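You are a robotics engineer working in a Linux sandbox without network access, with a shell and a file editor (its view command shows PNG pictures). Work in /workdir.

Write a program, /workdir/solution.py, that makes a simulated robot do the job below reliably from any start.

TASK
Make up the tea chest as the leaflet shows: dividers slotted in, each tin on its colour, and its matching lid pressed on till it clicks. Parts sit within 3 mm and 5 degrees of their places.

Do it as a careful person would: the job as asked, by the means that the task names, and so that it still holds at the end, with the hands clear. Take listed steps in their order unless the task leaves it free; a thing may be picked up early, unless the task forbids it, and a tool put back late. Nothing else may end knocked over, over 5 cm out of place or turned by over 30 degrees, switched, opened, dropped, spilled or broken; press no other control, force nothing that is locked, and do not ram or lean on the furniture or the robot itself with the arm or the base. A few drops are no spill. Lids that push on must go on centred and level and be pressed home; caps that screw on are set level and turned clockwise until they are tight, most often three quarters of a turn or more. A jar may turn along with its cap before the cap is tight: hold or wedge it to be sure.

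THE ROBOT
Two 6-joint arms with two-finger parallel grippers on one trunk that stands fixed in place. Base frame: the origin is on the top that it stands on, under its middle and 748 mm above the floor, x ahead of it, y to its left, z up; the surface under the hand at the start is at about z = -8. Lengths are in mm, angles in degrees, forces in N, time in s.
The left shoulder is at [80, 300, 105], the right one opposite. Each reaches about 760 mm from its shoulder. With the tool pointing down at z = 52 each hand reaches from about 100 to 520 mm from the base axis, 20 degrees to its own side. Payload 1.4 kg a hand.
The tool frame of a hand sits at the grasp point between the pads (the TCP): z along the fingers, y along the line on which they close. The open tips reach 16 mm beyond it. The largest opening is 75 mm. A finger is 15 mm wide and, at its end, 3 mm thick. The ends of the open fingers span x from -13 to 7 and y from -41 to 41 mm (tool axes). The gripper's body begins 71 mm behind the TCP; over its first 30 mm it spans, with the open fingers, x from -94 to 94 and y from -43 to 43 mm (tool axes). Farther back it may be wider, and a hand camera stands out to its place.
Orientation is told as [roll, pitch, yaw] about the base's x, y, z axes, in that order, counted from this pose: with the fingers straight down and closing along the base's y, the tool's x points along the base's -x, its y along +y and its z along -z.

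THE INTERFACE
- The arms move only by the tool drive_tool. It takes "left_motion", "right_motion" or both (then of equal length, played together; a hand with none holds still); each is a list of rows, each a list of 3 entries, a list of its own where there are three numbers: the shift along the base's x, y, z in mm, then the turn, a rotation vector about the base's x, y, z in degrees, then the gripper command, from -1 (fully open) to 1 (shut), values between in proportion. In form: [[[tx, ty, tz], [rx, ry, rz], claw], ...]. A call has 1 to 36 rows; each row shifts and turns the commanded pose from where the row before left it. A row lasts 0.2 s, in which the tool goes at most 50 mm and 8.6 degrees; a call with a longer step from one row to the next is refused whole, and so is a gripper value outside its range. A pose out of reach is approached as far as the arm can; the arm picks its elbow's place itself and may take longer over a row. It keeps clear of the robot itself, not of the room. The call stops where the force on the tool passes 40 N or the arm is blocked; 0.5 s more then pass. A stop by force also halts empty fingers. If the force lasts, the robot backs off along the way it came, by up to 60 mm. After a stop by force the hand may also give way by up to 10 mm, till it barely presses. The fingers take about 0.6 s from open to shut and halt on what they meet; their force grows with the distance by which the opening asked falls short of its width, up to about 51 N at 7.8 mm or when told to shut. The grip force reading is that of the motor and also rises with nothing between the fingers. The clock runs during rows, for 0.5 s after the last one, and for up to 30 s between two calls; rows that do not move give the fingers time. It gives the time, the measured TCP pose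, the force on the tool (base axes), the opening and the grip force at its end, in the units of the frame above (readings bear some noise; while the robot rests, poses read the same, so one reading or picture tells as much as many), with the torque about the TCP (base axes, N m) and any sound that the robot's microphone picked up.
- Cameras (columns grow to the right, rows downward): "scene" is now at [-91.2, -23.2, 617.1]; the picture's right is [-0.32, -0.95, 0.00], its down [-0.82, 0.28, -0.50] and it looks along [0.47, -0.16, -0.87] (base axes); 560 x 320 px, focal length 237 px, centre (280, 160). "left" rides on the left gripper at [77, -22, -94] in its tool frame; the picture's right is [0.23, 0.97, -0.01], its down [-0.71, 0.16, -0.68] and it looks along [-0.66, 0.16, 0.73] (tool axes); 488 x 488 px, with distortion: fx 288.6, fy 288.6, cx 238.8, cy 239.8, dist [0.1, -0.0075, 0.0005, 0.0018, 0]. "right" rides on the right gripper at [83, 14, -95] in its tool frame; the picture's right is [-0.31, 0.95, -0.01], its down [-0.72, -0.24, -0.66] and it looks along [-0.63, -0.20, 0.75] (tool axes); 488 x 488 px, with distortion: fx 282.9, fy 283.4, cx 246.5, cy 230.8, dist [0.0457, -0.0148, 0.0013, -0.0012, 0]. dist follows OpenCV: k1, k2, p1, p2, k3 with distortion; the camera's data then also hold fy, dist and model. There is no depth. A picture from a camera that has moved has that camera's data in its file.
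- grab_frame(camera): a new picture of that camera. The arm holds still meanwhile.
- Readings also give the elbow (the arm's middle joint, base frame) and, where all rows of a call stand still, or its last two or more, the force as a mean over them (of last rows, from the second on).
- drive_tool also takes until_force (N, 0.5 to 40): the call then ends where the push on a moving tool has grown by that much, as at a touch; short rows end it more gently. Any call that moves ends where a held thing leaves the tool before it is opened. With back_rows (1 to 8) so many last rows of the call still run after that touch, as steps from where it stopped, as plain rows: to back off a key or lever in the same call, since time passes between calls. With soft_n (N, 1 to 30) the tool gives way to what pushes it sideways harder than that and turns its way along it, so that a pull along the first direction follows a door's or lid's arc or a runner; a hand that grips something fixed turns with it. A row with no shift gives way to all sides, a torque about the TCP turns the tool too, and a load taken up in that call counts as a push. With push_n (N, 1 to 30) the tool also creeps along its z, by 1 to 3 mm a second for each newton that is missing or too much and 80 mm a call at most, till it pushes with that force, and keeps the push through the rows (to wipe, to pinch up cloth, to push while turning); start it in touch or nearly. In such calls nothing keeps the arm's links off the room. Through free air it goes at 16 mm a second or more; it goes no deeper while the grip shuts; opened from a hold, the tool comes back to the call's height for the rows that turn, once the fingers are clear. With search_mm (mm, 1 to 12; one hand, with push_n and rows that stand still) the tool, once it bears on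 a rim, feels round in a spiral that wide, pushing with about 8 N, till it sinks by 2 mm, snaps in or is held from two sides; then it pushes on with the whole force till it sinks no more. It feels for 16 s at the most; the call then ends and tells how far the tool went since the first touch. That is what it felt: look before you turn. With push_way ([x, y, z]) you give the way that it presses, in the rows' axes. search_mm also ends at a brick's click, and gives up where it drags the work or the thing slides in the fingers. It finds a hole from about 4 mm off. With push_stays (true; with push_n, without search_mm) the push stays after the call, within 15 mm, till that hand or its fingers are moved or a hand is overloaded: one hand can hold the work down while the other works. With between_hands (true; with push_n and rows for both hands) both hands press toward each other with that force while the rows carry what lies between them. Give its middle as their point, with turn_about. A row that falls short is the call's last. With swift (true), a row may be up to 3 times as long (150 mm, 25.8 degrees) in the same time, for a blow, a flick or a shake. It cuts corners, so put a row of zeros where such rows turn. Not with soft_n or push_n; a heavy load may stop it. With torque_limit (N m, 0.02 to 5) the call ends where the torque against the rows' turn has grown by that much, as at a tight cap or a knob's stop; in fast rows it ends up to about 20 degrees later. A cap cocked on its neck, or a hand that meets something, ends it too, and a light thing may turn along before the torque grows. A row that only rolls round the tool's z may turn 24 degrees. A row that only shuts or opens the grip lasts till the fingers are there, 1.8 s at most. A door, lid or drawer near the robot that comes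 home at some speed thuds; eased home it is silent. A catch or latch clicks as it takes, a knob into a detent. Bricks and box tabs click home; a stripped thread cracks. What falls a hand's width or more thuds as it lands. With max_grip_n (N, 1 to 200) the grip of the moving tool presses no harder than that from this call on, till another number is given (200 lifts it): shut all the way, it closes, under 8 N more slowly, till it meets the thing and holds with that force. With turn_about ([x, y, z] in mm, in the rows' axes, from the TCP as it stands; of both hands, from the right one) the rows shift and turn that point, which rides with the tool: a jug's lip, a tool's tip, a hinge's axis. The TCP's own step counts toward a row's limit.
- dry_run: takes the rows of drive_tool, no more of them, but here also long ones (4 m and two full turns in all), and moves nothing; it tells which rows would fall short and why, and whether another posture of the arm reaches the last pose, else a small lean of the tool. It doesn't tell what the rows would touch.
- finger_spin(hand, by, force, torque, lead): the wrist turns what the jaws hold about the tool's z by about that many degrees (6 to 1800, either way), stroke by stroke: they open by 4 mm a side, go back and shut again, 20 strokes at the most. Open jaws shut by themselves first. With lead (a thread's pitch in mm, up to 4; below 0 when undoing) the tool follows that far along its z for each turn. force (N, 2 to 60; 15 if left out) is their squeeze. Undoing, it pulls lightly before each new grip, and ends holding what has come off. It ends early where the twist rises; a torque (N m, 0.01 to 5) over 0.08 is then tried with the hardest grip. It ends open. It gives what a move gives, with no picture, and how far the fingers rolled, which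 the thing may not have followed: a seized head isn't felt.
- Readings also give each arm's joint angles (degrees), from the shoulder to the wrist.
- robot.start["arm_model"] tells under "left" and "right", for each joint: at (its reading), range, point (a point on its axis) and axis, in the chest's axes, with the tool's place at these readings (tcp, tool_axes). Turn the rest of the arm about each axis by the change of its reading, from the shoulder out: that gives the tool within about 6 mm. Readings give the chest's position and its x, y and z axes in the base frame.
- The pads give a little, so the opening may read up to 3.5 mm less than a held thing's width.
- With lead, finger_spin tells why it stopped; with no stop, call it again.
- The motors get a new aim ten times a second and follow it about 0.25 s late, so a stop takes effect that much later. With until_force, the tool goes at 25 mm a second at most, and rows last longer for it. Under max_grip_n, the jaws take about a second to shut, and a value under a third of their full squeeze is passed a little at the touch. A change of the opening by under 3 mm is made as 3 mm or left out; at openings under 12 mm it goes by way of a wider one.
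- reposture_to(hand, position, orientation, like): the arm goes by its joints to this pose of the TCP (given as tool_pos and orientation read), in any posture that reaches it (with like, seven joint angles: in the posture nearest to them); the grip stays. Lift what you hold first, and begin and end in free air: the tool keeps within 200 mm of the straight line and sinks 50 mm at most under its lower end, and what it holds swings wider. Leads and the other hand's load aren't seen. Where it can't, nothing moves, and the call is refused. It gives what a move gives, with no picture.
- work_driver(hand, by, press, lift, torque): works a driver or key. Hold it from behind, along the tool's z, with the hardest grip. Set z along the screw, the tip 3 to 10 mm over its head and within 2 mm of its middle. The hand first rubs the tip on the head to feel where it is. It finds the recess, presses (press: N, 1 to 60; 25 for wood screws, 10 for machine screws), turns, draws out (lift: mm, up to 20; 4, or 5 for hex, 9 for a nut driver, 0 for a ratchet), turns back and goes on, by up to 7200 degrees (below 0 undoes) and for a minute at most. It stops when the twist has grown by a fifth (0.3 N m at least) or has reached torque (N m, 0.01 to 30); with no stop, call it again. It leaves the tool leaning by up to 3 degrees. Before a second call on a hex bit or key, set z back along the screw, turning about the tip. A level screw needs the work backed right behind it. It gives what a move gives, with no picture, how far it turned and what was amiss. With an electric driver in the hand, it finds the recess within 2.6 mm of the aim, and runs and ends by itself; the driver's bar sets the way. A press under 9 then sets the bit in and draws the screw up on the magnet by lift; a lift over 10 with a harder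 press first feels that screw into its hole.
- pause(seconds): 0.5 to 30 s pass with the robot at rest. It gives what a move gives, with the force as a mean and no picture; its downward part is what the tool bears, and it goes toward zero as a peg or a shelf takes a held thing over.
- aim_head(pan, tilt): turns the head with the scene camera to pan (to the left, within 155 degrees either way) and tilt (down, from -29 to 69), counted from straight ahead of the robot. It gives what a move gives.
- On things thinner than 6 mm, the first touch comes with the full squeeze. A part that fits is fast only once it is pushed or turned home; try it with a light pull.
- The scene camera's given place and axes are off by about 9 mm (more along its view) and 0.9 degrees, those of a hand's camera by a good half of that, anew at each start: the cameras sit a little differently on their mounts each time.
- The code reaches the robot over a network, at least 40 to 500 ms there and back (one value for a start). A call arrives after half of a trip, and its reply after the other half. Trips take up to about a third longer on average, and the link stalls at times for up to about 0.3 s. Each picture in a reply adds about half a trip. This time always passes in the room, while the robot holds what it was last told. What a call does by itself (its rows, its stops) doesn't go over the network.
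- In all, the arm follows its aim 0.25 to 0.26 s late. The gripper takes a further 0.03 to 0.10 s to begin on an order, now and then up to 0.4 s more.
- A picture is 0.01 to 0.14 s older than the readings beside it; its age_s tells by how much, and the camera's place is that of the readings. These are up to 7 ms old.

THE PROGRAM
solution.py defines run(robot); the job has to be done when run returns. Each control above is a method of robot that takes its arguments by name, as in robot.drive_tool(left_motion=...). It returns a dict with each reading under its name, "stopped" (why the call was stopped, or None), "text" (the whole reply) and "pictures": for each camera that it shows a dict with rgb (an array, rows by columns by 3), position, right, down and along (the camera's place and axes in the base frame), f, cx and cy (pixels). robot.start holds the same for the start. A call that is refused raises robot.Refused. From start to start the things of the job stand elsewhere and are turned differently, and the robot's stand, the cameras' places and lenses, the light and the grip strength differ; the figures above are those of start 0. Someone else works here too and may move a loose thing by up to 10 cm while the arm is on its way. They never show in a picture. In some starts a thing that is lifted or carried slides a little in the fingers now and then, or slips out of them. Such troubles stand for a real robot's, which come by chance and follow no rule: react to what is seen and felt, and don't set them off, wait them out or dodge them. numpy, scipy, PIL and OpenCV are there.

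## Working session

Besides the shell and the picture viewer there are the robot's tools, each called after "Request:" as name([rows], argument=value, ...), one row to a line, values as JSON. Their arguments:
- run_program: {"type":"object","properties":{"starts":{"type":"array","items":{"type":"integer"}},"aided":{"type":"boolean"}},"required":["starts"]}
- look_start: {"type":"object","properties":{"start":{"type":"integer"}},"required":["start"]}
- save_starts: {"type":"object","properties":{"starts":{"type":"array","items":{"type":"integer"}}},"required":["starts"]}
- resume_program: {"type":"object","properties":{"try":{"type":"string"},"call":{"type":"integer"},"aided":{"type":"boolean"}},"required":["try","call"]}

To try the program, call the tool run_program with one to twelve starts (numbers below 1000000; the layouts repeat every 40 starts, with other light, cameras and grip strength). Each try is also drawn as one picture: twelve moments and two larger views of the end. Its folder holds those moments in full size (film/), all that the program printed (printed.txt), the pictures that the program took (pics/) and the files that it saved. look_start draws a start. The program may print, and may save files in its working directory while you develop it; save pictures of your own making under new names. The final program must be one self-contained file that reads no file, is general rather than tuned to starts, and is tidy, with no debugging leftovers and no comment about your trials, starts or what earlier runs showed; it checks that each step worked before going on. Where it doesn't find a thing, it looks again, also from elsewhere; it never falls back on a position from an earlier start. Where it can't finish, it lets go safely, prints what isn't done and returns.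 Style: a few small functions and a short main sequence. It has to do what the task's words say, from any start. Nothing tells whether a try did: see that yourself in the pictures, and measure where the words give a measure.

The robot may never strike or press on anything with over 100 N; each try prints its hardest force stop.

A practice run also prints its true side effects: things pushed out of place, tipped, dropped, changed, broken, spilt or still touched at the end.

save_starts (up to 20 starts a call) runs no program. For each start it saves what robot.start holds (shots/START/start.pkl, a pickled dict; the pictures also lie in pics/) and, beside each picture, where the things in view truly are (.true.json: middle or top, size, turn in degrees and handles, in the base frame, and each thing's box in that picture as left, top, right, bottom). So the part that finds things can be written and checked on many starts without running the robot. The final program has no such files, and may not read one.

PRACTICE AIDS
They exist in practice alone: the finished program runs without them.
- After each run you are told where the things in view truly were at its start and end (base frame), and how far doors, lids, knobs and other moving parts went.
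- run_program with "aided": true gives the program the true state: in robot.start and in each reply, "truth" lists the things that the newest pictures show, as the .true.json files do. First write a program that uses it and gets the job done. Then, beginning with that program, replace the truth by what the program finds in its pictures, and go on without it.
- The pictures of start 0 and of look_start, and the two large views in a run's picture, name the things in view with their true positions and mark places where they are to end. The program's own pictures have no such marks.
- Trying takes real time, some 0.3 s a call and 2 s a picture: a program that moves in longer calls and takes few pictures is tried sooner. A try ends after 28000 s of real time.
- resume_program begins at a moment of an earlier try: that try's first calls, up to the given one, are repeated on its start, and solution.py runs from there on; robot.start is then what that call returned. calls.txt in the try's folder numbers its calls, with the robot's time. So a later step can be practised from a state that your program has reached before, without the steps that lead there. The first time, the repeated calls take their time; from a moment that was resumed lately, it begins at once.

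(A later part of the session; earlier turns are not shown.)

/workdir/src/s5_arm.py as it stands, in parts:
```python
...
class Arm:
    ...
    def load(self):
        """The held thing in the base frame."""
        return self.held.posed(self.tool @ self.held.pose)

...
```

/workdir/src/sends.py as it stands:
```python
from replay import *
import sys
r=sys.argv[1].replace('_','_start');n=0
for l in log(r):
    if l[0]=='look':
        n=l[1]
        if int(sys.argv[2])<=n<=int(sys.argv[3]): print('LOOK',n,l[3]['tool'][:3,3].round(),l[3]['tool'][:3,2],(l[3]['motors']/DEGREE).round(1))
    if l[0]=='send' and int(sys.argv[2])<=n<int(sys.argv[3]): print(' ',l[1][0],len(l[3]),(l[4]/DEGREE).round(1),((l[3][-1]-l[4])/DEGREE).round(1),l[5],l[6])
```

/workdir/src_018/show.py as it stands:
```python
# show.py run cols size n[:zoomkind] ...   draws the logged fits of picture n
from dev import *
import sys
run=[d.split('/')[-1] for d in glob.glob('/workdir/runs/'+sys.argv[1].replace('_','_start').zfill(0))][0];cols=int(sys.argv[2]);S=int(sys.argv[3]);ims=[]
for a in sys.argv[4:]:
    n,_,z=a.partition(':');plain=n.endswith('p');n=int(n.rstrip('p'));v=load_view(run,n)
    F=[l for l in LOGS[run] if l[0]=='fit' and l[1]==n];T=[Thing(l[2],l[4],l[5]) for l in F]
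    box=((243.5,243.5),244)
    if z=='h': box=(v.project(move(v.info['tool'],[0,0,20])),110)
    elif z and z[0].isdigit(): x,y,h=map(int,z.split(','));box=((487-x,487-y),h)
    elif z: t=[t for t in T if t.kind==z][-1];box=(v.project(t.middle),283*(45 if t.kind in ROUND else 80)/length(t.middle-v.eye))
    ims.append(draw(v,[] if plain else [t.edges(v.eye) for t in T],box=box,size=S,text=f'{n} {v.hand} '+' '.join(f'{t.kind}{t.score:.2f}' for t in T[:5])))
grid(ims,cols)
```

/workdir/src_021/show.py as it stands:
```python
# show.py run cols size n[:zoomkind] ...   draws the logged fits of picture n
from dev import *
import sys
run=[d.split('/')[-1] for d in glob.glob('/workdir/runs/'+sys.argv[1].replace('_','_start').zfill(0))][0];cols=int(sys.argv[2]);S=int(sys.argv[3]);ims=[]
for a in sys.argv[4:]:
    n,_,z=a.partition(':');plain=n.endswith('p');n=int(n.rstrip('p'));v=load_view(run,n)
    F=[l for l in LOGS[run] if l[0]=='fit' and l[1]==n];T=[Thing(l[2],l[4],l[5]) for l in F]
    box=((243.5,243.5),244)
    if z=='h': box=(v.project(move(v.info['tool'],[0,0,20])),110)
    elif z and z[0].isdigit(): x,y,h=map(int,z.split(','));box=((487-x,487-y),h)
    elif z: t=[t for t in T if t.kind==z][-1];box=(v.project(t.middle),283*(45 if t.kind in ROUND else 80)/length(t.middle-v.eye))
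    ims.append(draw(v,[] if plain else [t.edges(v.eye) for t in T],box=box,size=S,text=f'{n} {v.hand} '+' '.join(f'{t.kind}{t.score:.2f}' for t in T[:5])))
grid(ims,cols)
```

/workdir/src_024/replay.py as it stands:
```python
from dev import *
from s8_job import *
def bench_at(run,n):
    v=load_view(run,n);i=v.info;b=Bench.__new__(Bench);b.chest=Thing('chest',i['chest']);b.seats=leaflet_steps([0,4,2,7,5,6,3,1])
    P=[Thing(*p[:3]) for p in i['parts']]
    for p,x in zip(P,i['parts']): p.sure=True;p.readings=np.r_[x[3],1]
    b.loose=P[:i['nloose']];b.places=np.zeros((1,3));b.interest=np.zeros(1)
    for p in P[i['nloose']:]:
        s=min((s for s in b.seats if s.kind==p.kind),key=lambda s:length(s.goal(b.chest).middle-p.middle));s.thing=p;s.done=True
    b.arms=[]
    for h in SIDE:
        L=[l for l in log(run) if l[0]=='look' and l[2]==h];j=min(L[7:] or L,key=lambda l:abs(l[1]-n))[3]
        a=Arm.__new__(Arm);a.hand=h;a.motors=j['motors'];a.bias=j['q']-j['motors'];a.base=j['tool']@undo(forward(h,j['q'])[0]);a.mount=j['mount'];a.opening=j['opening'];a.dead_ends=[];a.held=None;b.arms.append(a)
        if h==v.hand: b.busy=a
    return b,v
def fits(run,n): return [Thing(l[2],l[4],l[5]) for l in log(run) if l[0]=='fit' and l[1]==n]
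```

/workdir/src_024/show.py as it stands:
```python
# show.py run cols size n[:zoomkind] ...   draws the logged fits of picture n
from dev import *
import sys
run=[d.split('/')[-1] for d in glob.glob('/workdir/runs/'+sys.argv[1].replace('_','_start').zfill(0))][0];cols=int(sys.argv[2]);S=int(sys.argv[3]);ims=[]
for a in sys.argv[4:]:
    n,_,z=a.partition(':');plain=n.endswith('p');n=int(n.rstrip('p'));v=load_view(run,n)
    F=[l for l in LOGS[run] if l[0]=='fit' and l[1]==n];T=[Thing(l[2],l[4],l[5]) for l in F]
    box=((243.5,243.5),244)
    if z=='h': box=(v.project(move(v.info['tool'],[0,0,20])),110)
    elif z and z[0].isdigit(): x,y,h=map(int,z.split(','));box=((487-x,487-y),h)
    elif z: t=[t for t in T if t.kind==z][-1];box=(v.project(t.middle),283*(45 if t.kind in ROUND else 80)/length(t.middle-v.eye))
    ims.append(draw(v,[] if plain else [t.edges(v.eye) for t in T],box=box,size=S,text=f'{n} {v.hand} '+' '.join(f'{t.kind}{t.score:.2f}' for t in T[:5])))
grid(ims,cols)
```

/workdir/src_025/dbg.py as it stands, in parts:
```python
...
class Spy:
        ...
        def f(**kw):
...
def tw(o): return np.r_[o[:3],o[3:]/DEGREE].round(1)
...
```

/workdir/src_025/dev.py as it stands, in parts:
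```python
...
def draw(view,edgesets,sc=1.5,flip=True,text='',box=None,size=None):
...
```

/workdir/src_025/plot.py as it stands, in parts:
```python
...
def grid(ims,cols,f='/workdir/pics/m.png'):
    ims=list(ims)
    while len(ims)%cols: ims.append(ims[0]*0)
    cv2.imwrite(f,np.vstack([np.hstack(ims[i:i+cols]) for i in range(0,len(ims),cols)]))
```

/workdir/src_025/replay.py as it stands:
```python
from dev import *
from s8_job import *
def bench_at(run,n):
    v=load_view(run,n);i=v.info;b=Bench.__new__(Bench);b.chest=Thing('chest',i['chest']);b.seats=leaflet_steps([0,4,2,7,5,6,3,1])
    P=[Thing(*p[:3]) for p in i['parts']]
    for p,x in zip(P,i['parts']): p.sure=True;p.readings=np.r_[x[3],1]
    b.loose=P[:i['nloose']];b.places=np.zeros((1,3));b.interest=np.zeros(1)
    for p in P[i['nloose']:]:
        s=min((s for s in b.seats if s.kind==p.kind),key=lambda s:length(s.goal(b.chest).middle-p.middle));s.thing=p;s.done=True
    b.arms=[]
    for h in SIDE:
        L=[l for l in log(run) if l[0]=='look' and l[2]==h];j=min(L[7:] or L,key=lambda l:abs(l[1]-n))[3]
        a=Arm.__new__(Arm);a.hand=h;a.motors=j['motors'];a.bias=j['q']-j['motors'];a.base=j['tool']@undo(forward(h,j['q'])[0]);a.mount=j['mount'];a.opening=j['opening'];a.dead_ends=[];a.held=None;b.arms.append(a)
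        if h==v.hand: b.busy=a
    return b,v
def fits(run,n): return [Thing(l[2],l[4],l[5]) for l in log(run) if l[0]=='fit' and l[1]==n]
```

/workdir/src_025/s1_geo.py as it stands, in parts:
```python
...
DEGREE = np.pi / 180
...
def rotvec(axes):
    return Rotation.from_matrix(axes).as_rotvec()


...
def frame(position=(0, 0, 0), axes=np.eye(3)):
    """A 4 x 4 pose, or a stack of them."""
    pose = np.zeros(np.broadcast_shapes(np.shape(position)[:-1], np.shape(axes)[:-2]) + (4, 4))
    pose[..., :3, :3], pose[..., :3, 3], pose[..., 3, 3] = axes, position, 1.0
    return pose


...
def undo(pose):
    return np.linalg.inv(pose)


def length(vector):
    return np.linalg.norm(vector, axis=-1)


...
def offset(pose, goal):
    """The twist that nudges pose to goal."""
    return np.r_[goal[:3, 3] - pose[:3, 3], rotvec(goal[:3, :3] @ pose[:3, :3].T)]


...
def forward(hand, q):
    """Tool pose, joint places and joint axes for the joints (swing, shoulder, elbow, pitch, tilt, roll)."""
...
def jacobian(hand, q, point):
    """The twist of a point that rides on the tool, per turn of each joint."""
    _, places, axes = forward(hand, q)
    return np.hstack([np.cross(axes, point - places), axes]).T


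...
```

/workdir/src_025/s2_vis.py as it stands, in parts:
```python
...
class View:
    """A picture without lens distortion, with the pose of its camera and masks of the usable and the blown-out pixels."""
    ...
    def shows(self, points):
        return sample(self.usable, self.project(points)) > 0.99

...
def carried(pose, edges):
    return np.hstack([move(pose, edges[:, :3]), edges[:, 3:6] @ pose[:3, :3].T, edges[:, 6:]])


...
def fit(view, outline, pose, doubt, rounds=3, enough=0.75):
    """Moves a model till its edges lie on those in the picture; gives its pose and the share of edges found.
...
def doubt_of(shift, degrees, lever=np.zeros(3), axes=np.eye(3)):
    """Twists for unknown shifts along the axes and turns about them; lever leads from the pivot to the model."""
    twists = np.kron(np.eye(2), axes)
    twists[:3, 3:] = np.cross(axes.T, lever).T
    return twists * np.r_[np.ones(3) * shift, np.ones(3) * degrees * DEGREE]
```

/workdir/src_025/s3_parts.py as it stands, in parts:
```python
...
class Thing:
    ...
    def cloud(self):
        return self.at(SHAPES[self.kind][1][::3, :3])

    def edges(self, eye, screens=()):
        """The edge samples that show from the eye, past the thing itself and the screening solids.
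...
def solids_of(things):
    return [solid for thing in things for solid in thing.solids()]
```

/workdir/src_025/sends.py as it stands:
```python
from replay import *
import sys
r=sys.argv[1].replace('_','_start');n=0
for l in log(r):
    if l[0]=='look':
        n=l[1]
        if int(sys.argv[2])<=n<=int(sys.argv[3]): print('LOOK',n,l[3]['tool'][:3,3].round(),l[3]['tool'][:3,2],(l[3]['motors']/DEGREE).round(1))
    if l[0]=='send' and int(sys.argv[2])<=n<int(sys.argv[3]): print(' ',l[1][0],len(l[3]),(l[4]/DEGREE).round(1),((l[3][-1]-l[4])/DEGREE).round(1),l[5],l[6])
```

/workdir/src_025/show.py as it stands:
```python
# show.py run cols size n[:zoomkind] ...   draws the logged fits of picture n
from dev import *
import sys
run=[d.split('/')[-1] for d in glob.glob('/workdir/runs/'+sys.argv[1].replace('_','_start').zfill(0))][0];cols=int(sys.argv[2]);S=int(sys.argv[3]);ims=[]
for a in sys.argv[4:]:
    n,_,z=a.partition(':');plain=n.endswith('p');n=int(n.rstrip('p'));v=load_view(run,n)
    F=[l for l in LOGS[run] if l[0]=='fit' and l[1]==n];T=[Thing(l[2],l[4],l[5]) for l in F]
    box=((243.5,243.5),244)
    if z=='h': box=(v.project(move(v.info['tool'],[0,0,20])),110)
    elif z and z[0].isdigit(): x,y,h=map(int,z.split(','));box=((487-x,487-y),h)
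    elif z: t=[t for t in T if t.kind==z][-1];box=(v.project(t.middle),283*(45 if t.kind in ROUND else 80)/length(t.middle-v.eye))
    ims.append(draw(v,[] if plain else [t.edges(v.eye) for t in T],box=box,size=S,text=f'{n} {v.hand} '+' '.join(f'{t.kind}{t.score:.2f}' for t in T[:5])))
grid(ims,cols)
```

View /workdir/pics/m.png

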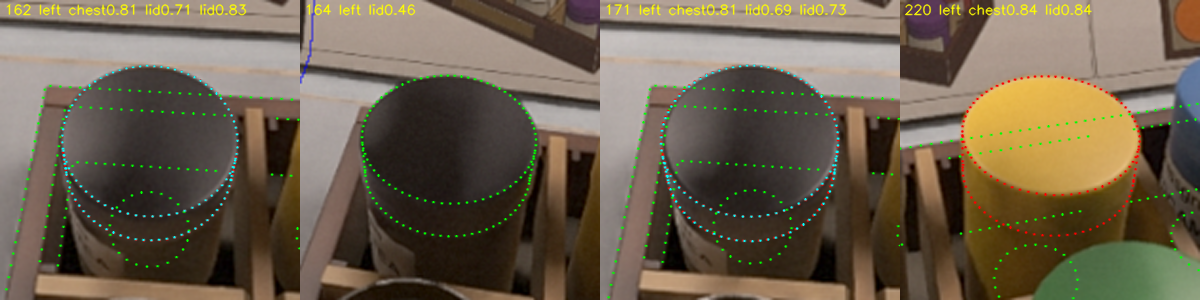

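```bash
cd /workdir/src; export OMP_NUM_THREADS=1; grep -h dry_run ../runs/027_start41/dbg.txt | cut -c1-190 | head -14; grep -c dry_run ../runs/027*/dbg.txt | tr '\n' ' '; echo; grep "drive_tool.*robot's body" ../runs/027*/dbg.txt | cut -c9-220; grep -E 'p215\]' ../runs/027_start54/dbg.txt | cut -c1-150; grep -E 'STRAYS|STOCK' ../runs/027_start58/dbg.txt | grep -o -E "^\[[^]]*\]|green tin [^']*|STRAYS.*" | cut -c1-200; cat where.py; python where.py 027_58 'green tea tin' 15 148 8
```

```text
[362s p46] call 150 dry_run ["left hand would fall short: row 11 (row 11: the arm would meet the robot's body; short by 22.0 mm and 0.0 degrees; no clear posture reaches the last pose from h
[546s p65] call 250 dry_run ['every row is in reach']
[552s p66] call 253 dry_run ['every row is in reach']
[859s p115] call 463 dry_run ['every row is in reach']
[863s p116] call 466 dry_run ['every row is in reach']
[967s p132] call 539 dry_run ['every row is in reach']
[972s p133] call 542 dry_run ['every row is in reach']
[1020s p135] call 562 dry_run ['every row is in reach']
[1031s p136] call 566 dry_run ['every row is in reach']
[1135s p146] call 622 dry_run ['every row is in reach']
[1146s p147] call 626 dry_run ['every row is in reach']
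[1547s p200] call 902 dry_run ['every row is in reach']
[1579s p200] call 914 dry_run ['every row is in reach']
[1588s p201] call 918 dry_run ['every row is in reach']
../runs/027_start41/dbg.txt:14 ../runs/027_start44/dbg.txt:9 ../runs/027_start46/dbg.txt:13 ../runs/027_start47/dbg.txt:6 ../runs/027_start48/dbg.txt:4 ../runs/027_start52/dbg.txt:14 ../runs/027_start54/dbg.txt:12 ../runs/027_start58/dbg.txt:10 ../runs/027_start59/dbg.txt:9 ../runs/027_start69/dbg.txt:8 ../runs/027_start71/dbg.txt:16 ../runs/027_start73/dbg.txt:13 
[1798s p215]    fit chest 0.72 [-0.6  1.7  0.3  0.1 -0.1 -0. ]
[1798s p215]    fit lid 0.57 [ 1.5 -0.4 -1.9  0.  -0.   0. ]
[1798s p215]    fit lid 0.67 [ 3.  -0.5 -3.1  0.5 -2.4 -0. ]
[1798s p215] INSPECT black lid [ 2.69 -0.02 -3.13] ln2.5 s0.67 clicked calls 1030
[1798s p215] PLAN black lid black lid [453. 241.  66.] ln2 s0.67 m1.3 left tilt 12 x 0 via None 0.2s
[1800s p215]   set_jaws 75.0 [0. 0. 0. 0. 0. 0.] open 74.3
[425s p43]
green tin [155. 329.  13.] ln90 s0.67
[1137s p132]
green tin [155. 329.  13.] ln90 s0.67
[1137s p132]
STRAYS green tin | [ 7. 30. 78.] ln87 s0.53 n1 c7.6 | [-40.  38.  64.] ln74 s0.53 n1 c9.6 | [ 6. 39. 77.] ln118 s0.50 n1 c9.5
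[1250s p140]
[1250s p140]
STRAYS green tin | [  2. -36.  75.] ln82 s0.50 n1 c8.0 | [-41. -30.  80.] ln79 s0.48 n1 c7.9 | [-42. -75.  78.] ln104 s0.45 n1 c6.9
[1341s p148]
green tin [155. 330.  13.] ln90 s0.73 m1.4
[1341s p148]
STRAYS green tin | [-263.  247.    5.] ln89 s0.62 n1 c0.0 | [-41. -94.  77.] ln106 s0.53 n1 c7.7 | [-45. -94.  78.] ln74 s0.49 n1 c7.4
# where.py run 'name' from to [count] : pictures that show the true thing
from replay import *
import sys
run=sys.argv[1].replace('_','_start');a,z=int(sys.argv[3]),int(sys.argv[4]);T=[(l[2],t) for l in log(run) if l[0]=='truth' for t in l[1] if t['name']==sys.argv[2]];ims=[];C=[]
for l in log(run):
    if l[0]=='look' and a<=l[1]<=z:
        t=min(T,key=lambda x:abs(x[0]-l[1]))[1];c=move(undo(l[3]['pose']),t['centre'])
        if c[2]>0 and np.abs(c[:2]/c[2]).max()<.75: C.append((length(c),l[1],t))
for d,n,t in sorted(C,key=lambda c:c[0]):
    b,v=bench_at(run,n)
    if v.shows(np.array([t['centre']]))[0] and len(ims)<int((sys.argv[5:] or [5])[0]):
        if not ims: print(t,b.chest.local(t['centre']))
        ims.append(draw(v,[o.edges(v.eye)[::3] for o in b.loose if length(o.middle-t['centre'])<90],box=(v.project(np.array(t['centre'])),283*75/d),size=300,text=f'{n} d{d:.0f}'))
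grid(ims,5)
{'name': 'green tea tin', 'centre': [143.0, 330.0, 12.0], 'size': [42.0, 42.0, 58.0], 'yaw': 97.0, 'tilt': 90, 'foot_top_z': [-13.0, 37.0]} [-274.12  246.54    4.23]
```

View /workdir/pics/m.png

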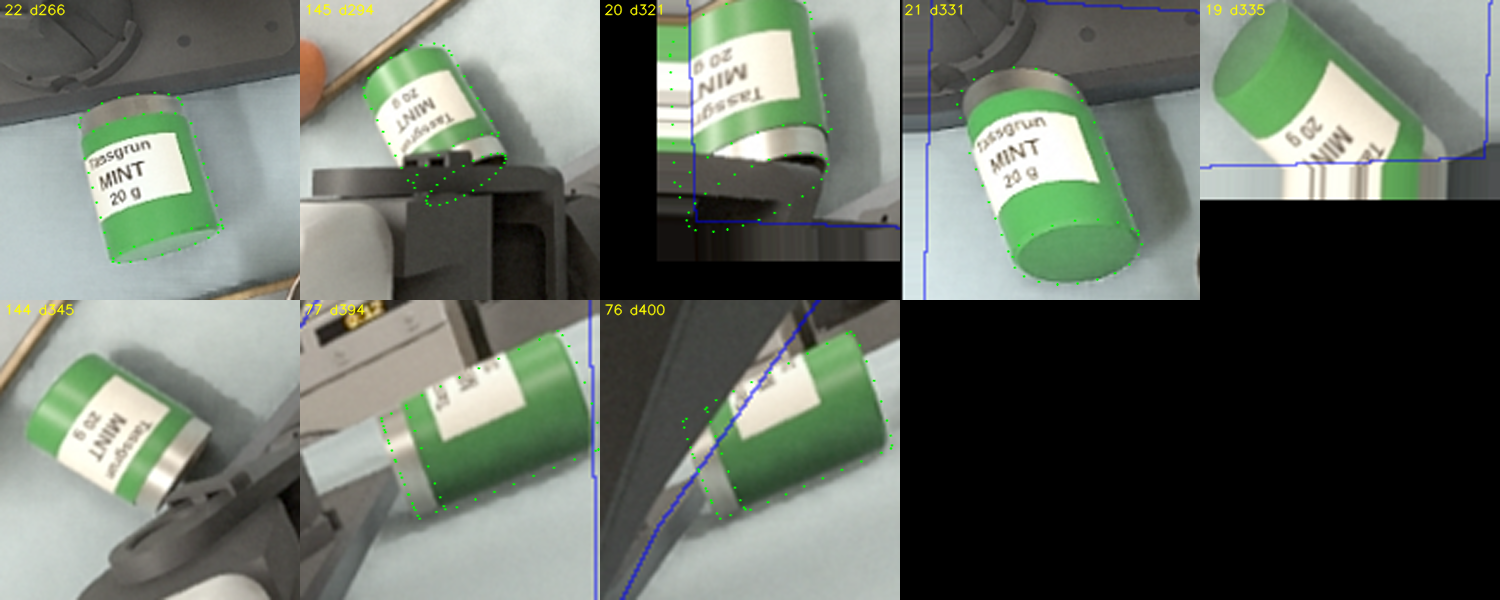

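```bash
cd /workdir/src; sed -n '/^def resting_fit/,/^def upright_fit/p;/^def well_seen/,/^def fixtures/p' s4_find.py; grep -A12 'def without' s2_vis.py; grep -A8 'def hull' s2_vis.py;  grep -A8 'def telling' s*.py
```

```text
def resting_fit(view, thing, shift, screens=(), may_lean=True):
    """Fits a part that rests on something level or leans on an edge."""
    level, leaning = (doubt_of(np.array([shift, shift, rise]), np.array([tilt, tilt, 4]), thing.pose[:3, 3] - thing.middle)
                      for rise, tilt in ((0.5, 0.3), (1.5, 9)))
    found = thing.fitted(view, level, screens, 2)
    return second_opinion(view, thing, found, leaning, screens) if may_lean else found


def upright_fit(view, thing, shift, screens):
def well_seen(view, thing):
    """Whether the thing lies within the picture and shows from a telling side."""
    share = view.shows(thing.cloud()).mean()
    if thing.kind in ROUND:
        return share > 0.9 and telling(thing, view.eye)
    ends = thing.at(lattice([-1.03, 1.03], [0], [0.2, 0.9]) * [DIVIDER_HALF[thing.kind], 0, DIVIDER_HEIGHT])
    return share > 0.7 and view.shows(ends).all() and telling(thing, view.eye)


def fixtures(chest):
    def without(self, solids):
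        """A copy of the view in which the pixels that show these solids are not usable."""
        pixels = lattice(np.arange(0, self.usable.shape[1], 4), np.arange(0, self.usable.shape[0], 4)) + 1.5
        far = move(self.pose, 900 * np.c_[(pixels - self.centre) / self.focal, np.ones(len(pixels))])
        covered = np.uint8(hidden(self.eye, far, solids)).reshape(-1, (self.usable.shape[1] + 3) // 4)
        twin = copy.copy(self)
        twin.usable = self.usable * (1 - cv2.resize(covered, self.usable.shape[::-1], interpolation=cv2.INTER_NEAREST))
        return twin

    def mask_own_hand(self, tool, opening):
        sections = [[(x, opening / 2 + y, z) for x in (back, FINGER_FRONT) for y in (0, thickness)]
                    for z, back, thickness in np.vstack([FINGER, [-85, -95, 27]])]
        parts = [np.array(a + b) * [1, side, 1] for a, b in zip(sections, sections[1:]) for side in (1, -1)]
    def hull(self, points):
        """A mask of the pixels that the convex hull of the points covers."""
        corners = cv2.convexHull(np.int32(self.project(points).clip(-9999, 9999).round()))
        return cv2.fillConvexPoly(np.zeros(self.usable.shape, np.uint8), corners, 1)

    def without(self, solids):
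        """A copy of the view in which the pixels that show these solids are not usable."""
        pixels = lattice(np.arange(0, self.usable.shape[1], 4), np.arange(0, self.usable.shape[0], 4)) + 1.5
        far = move(self.pose, 900 * np.c_[(pixels - self.centre) / self.focal, np.ones(len(pixels))])
s4_find.py:def telling(thing, eyes):
s4_find.py-    """From which of the eyes the thing shows enough of its shape to be told from others."""
s4_find.py-    way = np.abs(unit(thing.local(eyes) - HEIGHT[thing.kind] / 2 * UP))
s4_find.py-    if thing.kind == "tin":
s4_find.py-        return (way[..., 2] > 0.22) & (way[..., 2] < 0.97)
s4_find.py-    return way[..., 2] > 0.45 if thing.kind == "lid" else way[..., 1] > 0.15
s4_find.py-
s4_find.py-
s4_find.py-def well_seen(view, thing):
```

```bash
cd /workdir/src; export OMP_NUM_THREADS=1; for f in ../runs/0{17,18,24,25,27}_*/dbg.txt; do grep -E 'PLAN|SETBACK' $f | grep -A1 -E 'divider.*via (short|long)' | sed "s|^|${f:8:11} |" | cut -c1-170; done; grep -E 'p(4[3-9]|5[0-6])\]' ../runs/027_start46/dbg.txt | grep -v scan | cut -c1-190 | head -40
```

```text
025_start0/ [474s p51] PLAN short divider short [ 253. -101.   20.] ln1 s0.74 left tilt 12 x -23 via short [112. -67.  11.] ln0 s0.74 0.3s
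025_start0/ [527s p54] PLAN short divider short [110. -68.  11.] ln0 s0.75 right tilt 12 x -23 via None 0.0s
027_start41 [366s p46] PLAN short divider short [185. 261.  32.] ln0 s0.81 left tilt -25 x -23 via short [120. 593.  22.] ln0 s0.81 0.3s
027_start41 [411s p49] PLAN short divider short [118. 592.  22.] ln0 s0.65 left tilt 12 x -23 via None 0.0s
[430s p43] STOCK ['black tin [454. 388.  34.] ln1 s0.86', 'long [270.  52.  24.] ln0 s0.80', 'yellow tin [287. 324.  35.] ln0 s0.84', 'green tin [324. 455.  25.] ln3 s0.83', 'orange tin [439
[430s p43] PLAN long divider long [270.  52.  24.] ln0 s0.80 left tilt 6 x -29 via None 0.0s
[441s p43]   set_jaws 75.0 [-0.1  0.1  0.   0.   0.   0. ] open 74.5
[449s p44]    fit long 0.85 [-1.1 -0.6 -0.6 -0.1  0.3  0.2]
[454s p45]    fit long 0.83 [ 0.6  0.6 -0.6  0.   0.   0.1]
[456s p45]   set_jaws 15.7 [ 0.1 -0.1  0.1 -0.  -0.   0. ] open 16.0
[459s p45]   settle 2 [ 0.   0.   1.4 -0.4 -0.4  0.1]
[462s p45]   settle 1 [-0.   0.9 -0.2 -0.4  0.5  0.3]
[463s p45]   set_jaws 0.0 [-1.4  0.2  0.1 -0.   0.4  0.1] open 3.8
[466s p45] call 133 drive_tool ['stopped in row 7 (left hand): the held thing left the tool; the commanded pose is now the measured one']
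[468s p45] SETBACK stopped in row 7 (left hand): the held thing left the tool; the commanded pose is now the measured one
[468s p45]   set_jaws 10.0 [ 0.1  0.   0.  -0.  -0.   0. ] open 9.9
[472s p45]   set_jaws 12.0 [-0.3 -0.4  0.2 -0.  -0.   0. ] open 12.9
[474s p45]   set_jaws 12.0 [-0.1 -0.  -0.2 -0.  -0.  -0. ] open 11.8
[550s p53] STOCK ['black tin [454. 387.  35.] ln0 s0.85', 'yellow tin [287. 324.  35.] ln1 s0.84', 'red tin [242. 454.  27.] ln1 s0.84', 'blue tin [278. 231.  33.] ln0 s0.84', 'green tin [32
[550s p53] PLAN long divider long [268.  52.  27.] ln0 s0.67 right tilt 12 x -29 via None 0.0s
[565s p53]   set_jaws 75.0 [0. 0. 0. 0. 0. 0.] open 74.5
[574s p54]    fit long 0.63 [ 4.8 -6.   0.4 -0.1  0.4  0.3]
[578s p55]    fit long 0.63 [ 0.2 -6.1  0.9 -0.2  0.2 -0.2]
[580s p55]   set_jaws 15.7 [ 0.3 -0.1  0.   0.   0.  -0.1] open 15.2
[582s p55]   settle 1 [-0.2  0.  -1.5 -0.   0.  -0.2]
[584s p55]   settle 0 [-0.2 -1.  -0.  -0.  -0.1  0. ]
[585s p55]   set_jaws 0.0 [ 0.3 -0.2  0.1 -0.  -0.  -0. ] open 4.2
[588s p56]    fit long 0.55 [ 0.8 -2.4  1.7 -1.6  0.6 -0.1]
[588s p56]    fit long 0.73 [ 0.9 -9.   7.  -0.6  0.3 -0. ]
```

```bash
cd /workdir/src; export OMP_NUM_THREADS=1; grep -E 'p7[0-7]\]' ../runs/027_start59/dbg.txt | cut -c1-200 | head -40; python sends.py 027_59 70 76 | cut -c1-150 | head -30; python show.py 027_59 4 380 71 73 75 76
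```

```text
[572s p70]    fit chest 0.79 [ 0.1  0.1  0.9 -0.3 -0.4  0.2]
[572s p70]    fit tin 0.73 [ 0.1 -0.3  0.1  0.  -0.  -0. ]
[572s p70]    fit tin 0.78 [ 2.1 -0.5 -0.3  0.  -1.8 -0. ]
[572s p70] INSPECT blue tin [ 0.32 -0.23 -0.  ] ln0.0 s0.73  calls 265
[572s p70] PLAN yellow tin yellow tin [674. 432.  37.] ln0 s0.85 left tilt 38 x 0 via None 0.6s
[574s p70]   set_jaws 75.0 [0. 0. 0. 0. 0. 0.] open 73.6
[579s p71]    fit tin 0.16 [-0.9  0.2 -0.   0.1  0.   0.2]
[579s p71]    fit tin 0.30 [-4.   9.3 -1.2 -4.5  5.1  1. ]
[579s p71] scan left 13 13 + [] - []
[579s p71] SETBACK it is no longer where it was
[582s p71]   set_jaws 83.0 [ 0.  -0.1  0.1 -0.  -0.  -0. ] open 73.6
[587s p71]   set_jaws 12.0 [ 2.8  0.3 -6.1  0.1  0.2  0. ] open 12.2
[588s p71]   set_jaws 12.0 [-0.  -0.1  0.   0.  -0.1 -0.1] open 12.2
[595s p72] scan left 14 14 + ['yellow tin [673. 431.  37.] ln0 s0.84'] - []
[595s p72] STOCK ['black tin [495. 541.  38.] ln1 s0.87', 'orange tin [503. 312.  35.] ln0 s0.85', 'yellow tin [673. 431.  37.] ln0 s0.84', 'purple tin [687. 329.  38.] ln1 s0.83 m2.6', 'green tin [57
[595s p72] PLAN yellow tin yellow tin [673. 431.  37.] ln0 s0.84 left tilt 38 x 0 via None 0.6s
[600s p72]   set_jaws 75.0 [-0.   0.1 -0.1 -0.   0.   0. ] open 74.2
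[607s p73]    fit tin 0.17 [-9.2 -4.8 -0.5 -0.1 -0.2 -0.1]
[607s p73]    fit tin 0.33 [-1.1  9.1 -0.6 -0.2 -4.5 -0.7]
[607s p73] scan left 13 13 + [] - []
[607s p73] SETBACK it is no longer where it was
[611s p73]   set_jaws 83.0 [-0.   0.1  0.   0.2  0.  -0.3] open 74.2
[615s p73]   set_jaws 12.0 [-0.2 -0.6  0.5 -0.   0.  -0.1] open 11.6
[616s p73]   set_jaws 12.0 [0. 0. 0. 0. 0. 0.] open 12.2
[622s p74] scan left 14 14 + ['yellow tin [676. 431.  38.] ln0 s0.83'] - []
[622s p74] STOCK ['black tin [495. 541.  38.] ln1 s0.87', 'orange tin [503. 312.  35.] ln0 s0.85', 'yellow tin [676. 431.  38.] ln0 s0.83', 'purple tin [687. 329.  38.] ln1 s0.83 m2.6', 'green tin [57
[622s p74] PLAN yellow tin yellow tin [676. 431.  38.] ln0 s0.83 left tilt 38 x 0 via None 0.6s
[626s p74]   set_jaws 75.0 [ 0.1 -0.  -0.1 -0.   0.  -0. ] open 74.2
[631s p75]    fit tin 0.17 [ 1.1  1.4  0.  -0.1  0.  -0.1]
[631s p75]    fit tin 0.73 [ 4.7 15.8  6.3  0.6 -1.1 -0.2]
[631s p75] scan left 14 14 + [] - []
[631s p75] SETBACK there is no room for the hand
[635s p75]   set_jaws 83.0 [ 0.   0.   0.1  0.  -0.  -0. ] open 74.2
[637s p75] PLAN yellow tin yellow tin [680. 446.  45.] ln2 s0.83 left tilt 45 x 0 via yellow tin [288. 524.  27.] ln0 s0.83 0.6s
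[639s p75]   set_jaws 75.0 [-0.4 -0.1 -4.  -0.1  0.5 -0. ] open 74.2
[642s p76]    fit tin 0.30 [ 4.3 -8.9  0.3  0.5  0.3  2.8]
[642s p76]    fit tin 0.73 [ -6.6 -14.3  -3.3   0.1   0.4  -0.1]
[642s p76] scan left 14 14 + [] - []
[647s p77]    fit tin 0.81 [-0.2 -0.7 -0.8  0.   0.1  0.3]
[647s p77]    fit tin 0.82 [-0.2 -0.7 -0.9  0.   0.2 -0. ]
LOOK 70 [460.  92. 126.] [ 0.19 -0.1  -0.98] [-28.2  40.   35.2  89.   -1.3  -4. ]
  l 2 [-28.2  40.   35.2  89.   -1.3  -4. ] [ 0.3 -0.9  1.1 -0.6  0.   0.4] 73.6 [4.6, -2.8, 2.7]
  l 18 [12.5 55.9 10.4 72.3 -0.  -0.6] [ 0.3 -0.  -0.6 -0.5  0.2  0.5] 73.6 [-2.7, -0.1, -0.3]
LOOK 71 [639. 427. 138.] [ 0.61  0.11 -0.79] [12.5 55.9 10.4 72.3 -0.  -0.6]
  l 2 [12.5 55.9 10.4 72.3  0.  -0.6] [ 0.3 -0.  -0.6 -0.5  0.2  0.5] 73.6 [-3.6, -0.3, -2.1]
  l 9 [12.4 49.3  9.4 78.9  0.  -0.5] [ 0.5  0.3  0.2 -0.4  0.1  0.4] 73.6 [3.9, 0.5, 2.1]
  l 2 [12.3 49.3 11.  77.5 -0.1 -0.5] [ 0.6  0.3 -1.4  1.   0.2  0.4] 12.2 [3.8, 0.2, 1.7]
  r 2 [-58.   -3.2  88.5  95.9  -0.    1.3] [ 0.2  0.2 -0.3  0.  -0.1  0.5] 12.2 [-0.2, 1.0, -0.1]
  l 20 [  37.5   35.3   42.3   87.    39.8 -101.6] [ 0.2  0.9 -2.3  0.7  0.6  0.3] 12.2 [-2.7, -2.8, -3.4]
LOOK 72 [522. 471. 209.] [ 0.53 -0.42 -0.74] [  37.5   35.3   42.3   87.    39.8 -101.6]
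  l 2 [  37.5   35.3   42.3   87.    39.8 -101.6] [ 0.2  0.9 -2.3  0.7  0.6  0.3] 74.2 [-4.2, -2.9, -3.1]
  l 20 [12.5 56.7 11.1 72.2  0.6 -1.1] [ 0.2 -0.6 -1.3  0.1 -0.1  1.2] 74.2 [1.8, -0.2, -1.4]
LOOK 73 [639. 425. 126.] [ 0.59  0.1  -0.8 ] [12.5 56.7 11.1 72.2  0.6 -1.1]
  l 2 [12.5 56.7 11.1 72.2  0.6 -0.8] [ 0.2 -0.6 -1.3  0.1 -0.1  0.9] 74.2 [0.7, -0.7, -1.8]
  l 9 [12.7 49.8 12.7 77.4  0.6 -0.8] [ 0.2  1.1 -3.2  1.5  0.2  0.6] 74.2 [-6.2, -2.0, -4.3]
  l 2 [12.6 49.8 12.6 77.5  0.6 -0.8] [ 0.3  1.2 -3.2  1.4  0.2  0.6] 11.6 [5.6, 0.6, 2.4]
  r 2 [-58.   -3.2  88.5  95.9  -0.    1.3] [ 0.2  0.2 -0.3  0.  -0.1  0.5] 12.2 [-1.2, 0.4, -0.2]
  l 15 [ 4.5 42.4 25.9 85.8 -6.7 89. ] [ 0.2 -0.5 -0.6 -0.5  0.2  0.7] 11.6 [3.4, -0.1, 0.6]
LOOK 74 [587. 403. 175.] [ 0.38  0.13 -0.92] [ 4.5 42.4 25.9 85.8 -6.7 89. ]
  l 2 [ 4.5 42.4 25.9 85.8 -6.7 89. ] [ 0.2 -0.5 -0.6 -0.5  0.2  0.7] 74.2 [0.1, -0.2, 0.6]
  l 15 [12.3 54.7 11.7 71.2  0.5  0.1] [ 0.2  1.2 -2.1  1.1 -0.   0.1] 74.2 [-3.1, -0.1, -0.4]
LOOK 75 [641. 425. 144.] [ 0.62  0.11 -0.77] [12.3 54.7 11.7 71.2  0.5  0.1]
  l 2 [12.3 54.7 11.7 71.2  0.5  0.1] [ 0.2  1.2 -2.1  1.1 -0.   0.1] 74.2 [-2.2, -0.5, -1.1]
  l 9 [12.5 49.  10.7 78.   0.6  0.2] [ 0.2  0.9 -2.6  0.9  0.   0.4] 74.2 [6.8, 2.0, 4.0]
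  l 2 [12.5 49.  11.4 77.8  0.6  0.2] [ 0.2  0.9 -3.4  1.1  0.   0.4] 74.2 [8.4, 1.2, 4.4]
  l 11 [12.8 42.7 39.1 49.4 -2.5 -3. ] [ 0.2 -0.7 -0.5 -0.3 -0.2  0. ] 74.2 [5.5, 1.0, 1.6]
LOOK 76 [643. 437. 134.] [ 0.69  0.18 -0.7 ] [12.8 42.7 39.1 49.4 -2.5 -3. ]
```

View /workdir/pics/m.png

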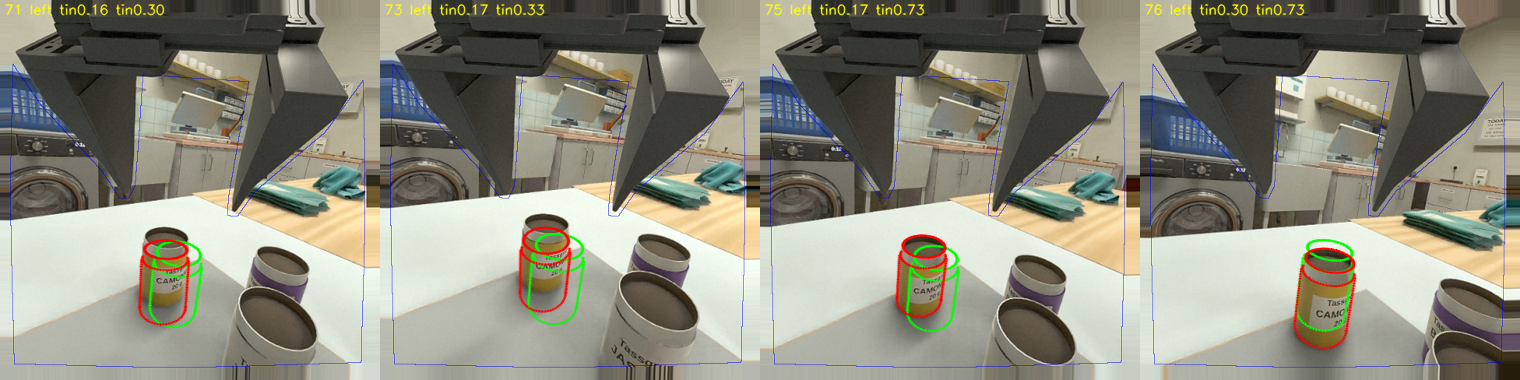

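```bash
cd /workdir/src; export OMP_NUM_THREADS=1; cat > t.py <<'E'
from replay import *
run='027_start59'
for n in (69,70,71,72,73,74,75,76,77,96,97):
    d=f'/workdir/runs/{run}';f=sorted(glob.glob(d+'/pics/*_*.png'),key=lambda x:int(x.split('/')[-1].split('_')[0]));f=[x for x in f if not x.split('/')[-1].startswith('000')][n-1]
    p=json.load(open(f[:-4]+'.json'));p['rgb']=np.array(Image.open(f).convert('RGB'));raw=View(p).pose
    b,v=bench_at(run,n);T=forward('left',v.info['motors'])[0];m=undo(T)@raw
    print(n,(v.info['motors']/DEGREE).round(1),m[:3,3],rotvec(m[:3,:3])/DEGREE,p.get('age_s'))
E
python t.py; grep calib ../runs/027_start59/dbg.txt | cut -c1-250;  sed -n '/^def doubt_of/,/^def carried/p' s2_vis.py | head -90
```

```text
69 [-28.2  39.1  48.7  76.9  -1.3  -4. ] [ 80.21 -20.06 -90.05] [-32.45 -24.07  75.19] 0.042
70 [-28.2  40.   35.2  89.   -1.3  -4. ] [ 80.35 -19.66 -89.79] [-32.42 -24.06  75.23] 0.037
71 [12.5 55.9 10.4 72.3 -0.  -0.6] [ 80.35 -20.15 -90.05] [-32.45 -24.16  75.32] 0.04
72 [  37.5   35.3   42.3   87.    39.8 -101.6] [ 80.45 -20.11 -89.56] [-32.52 -24.43  75.08] 0.031
73 [12.5 56.7 11.1 72.2  0.6 -1.1] [ 80.31 -19.73 -89.91] [-32.45 -24.19  75.4 ] 0.031
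74 [ 4.5 42.4 25.9 85.8 -6.7 89. ] [ 80.07 -19.87 -90.2 ] [-32.25 -24.21  75.19] 0.044
75 [12.3 54.7 11.7 71.2  0.5  0.1] [ 80.15 -20.2  -90.  ] [-32.47 -24.18  75.29] 0.031
76 [12.8 42.7 39.1 49.4 -2.5 -3. ] [ 79.94 -20.16 -89.88] [-32.56 -24.16  75.25] 0.026
77 [11.4 43.1 46.  41.3 -4.  -4.2] [ 80.34 -19.67 -90.17] [-32.47 -24.2   75.25] 0.029
96 [ 2.2 55.7  7.5 72.8 -2.9 -4.5] [ 80.38 -19.89 -89.85] [-32.52 -24.12  75.23] 0.044
97 [ 3.7 43.5 37.  50.4 -1.6 -2.1] [ 80.22 -19.77 -89.71] [-32.52 -24.16  75.31] 0.017
[102s p15] calib scale 1.0532 [454.99 130.49  13.99] 14 rms [0.38 0.69 0.43 0.14 0.09 0.08] [0.23 0.27 0.04 3.17 1.4  2.32] [-0.08  0.28 -0.11 -1.17  0.13  0.28]
[102s p15] calib scale 1.0533 [455.03 130.44  13.94] 14 rms [0.36 0.69 0.41 0.12 0.09 0.08] [0.23 0.25 0.04 3.18 1.4  2.24] [-0.1   0.27 -0.09 -1.18  0.16  0.31]
def doubt_of(shift, degrees, lever=np.zeros(3), axes=np.eye(3)):
    """Twists for unknown shifts along the axes and turns about them; lever leads from the pivot to the model."""
    twists = np.kron(np.eye(2), axes)
    twists[:3, 3:] = np.cross(axes.T, lever).T
    return twists * np.r_[np.ones(3) * shift, np.ones(3) * degrees * DEGREE]
```

```bash
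cd /workdir/src; export OMP_NUM_THREADS=1; sed -n '/^def fit/,/^def doubt_of/p' s2_vis.py | head -70; cat > t.py <<'E'
from replay import *
run='027_start59';ims=[]
b0,_=bench_at(run,70)
for n in (71,73,75,76,77,96):
    b,v=bench_at(run,n)
    T=[t for t in b0.loose if t.kind=='tin' and v.shows(t.cloud()).mean()>.4 and (n<90 or length(t.middle-[674,432,37])>20)]
    E=np.vstack([t.edges(v.eye,solids_of(o for o in T if o is not t)) for t in T]);P=frame(v.eye);E=carried(undo(P),E)
    R=[fit(v,lambda p:carried(p,E),P,doubt_of(s,d),8) for s,d in((3,1),(6,2),(8,3),(8,3),(3,3),(10,1))];p,s=max(R,key=lambda r:r[1])
    cam=P@undo(p)@v.pose;tw=offset(v.pose,cam);J=jacobian('left',v.info['q'],v.eye);W=np.r_[1,1,1,200,200,200]
    best=sorted((length((J[:,k]*W)*(a:=(J[:,k]*W)@(tw*W)/length(J[:,k]*W)**2)-tw*W).round(1),k,(a/DEGREE).round(1)) for k in range(6))[:2]
    print(n,len(T),round(s,2),tw[:3],tw[3:]/DEGREE,best);ims.append(draw(v,[carried(p,E)],sc=.8,text=str(n)))
grid(ims,3)
E
python t.py
```

```text
def fit(view, outline, pose, doubt, rounds=3, enough=0.75):
    """Moves a model till its edges lie on those in the picture; gives its pose and the share of edges found.

    outline(pose) gives the visible edge samples. The columns of doubt are twists of one standard deviation."""
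    best, share = np.zeros(doubt.shape[1]), 0.0
    for attempt in range(rounds):
        state = best * (attempt % 4 != 3)
        now = nudged(pose, doubt @ state)
        edges = outline(now)
        edges = edges[(np.abs(view.project(edges[:, :3]) - view.centre) < view.centre + 20).all(1)]
        if len(edges) < 12 or (attempt > 1 and share > enough):
            break
        edges = edges[::len(edges) // 350 + 1]
        state = best_guess(view, edges, edge_shifts(view, edges, now[:3, 3]) @ doubt, state, (1.0, 0.4, 0.7, 1.3)[attempt % 4])
        best, share = max((best, share), refine(view, outline, pose, doubt, state), key=lambda result: result[1])
    return nudged(pose, doubt @ best), share


def doubt_of(shift, degrees, lever=np.zeros(3), axes=np.eye(3)):
71 3 0.64 [-6.42 -9.49 -2.83] [-0.67  1.57 -2.18] [(np.float64(11.0), 0, np.float64(-1.2)), (np.float64(11.5), 3, np.float64(2.1))]
73 3 0.63 [-6.32 -9.31 -4.11] [-0.62  1.47 -1.92] [(np.float64(10.9), 0, np.float64(-1.1)), (np.float64(11.3), 3, np.float64(2.0))]
75 2 0.65 [-6.33 -8.18 -2.28] [-0.68  1.41 -1.89] [(np.float64(9.9), 3, np.float64(1.9)), (np.float64(10.2), 0, np.float64(-1.0))]
76 2 0.66 [0.03 2.31 0.24] [-0.8   1.17 -0.58] [(np.float64(5.0), 3, np.float64(0.6)), (np.float64(5.5), 2, np.float64(0.3))]
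77 2 0.66 [-1.1   6.25 -0.71] [-1.07  0.68 -1.82] [(np.float64(8.6), 5, np.float64(1.3)), (np.float64(9.2), 4, np.float64(1.0))]
96 2 0.79 [ -8.5  -10.24  -6.65] [-0.32  0.57 -1.82] [(np.float64(11.1), 0, np.float64(-1.3)), (np.float64(14.0), 2, np.float64(1.5))]
```

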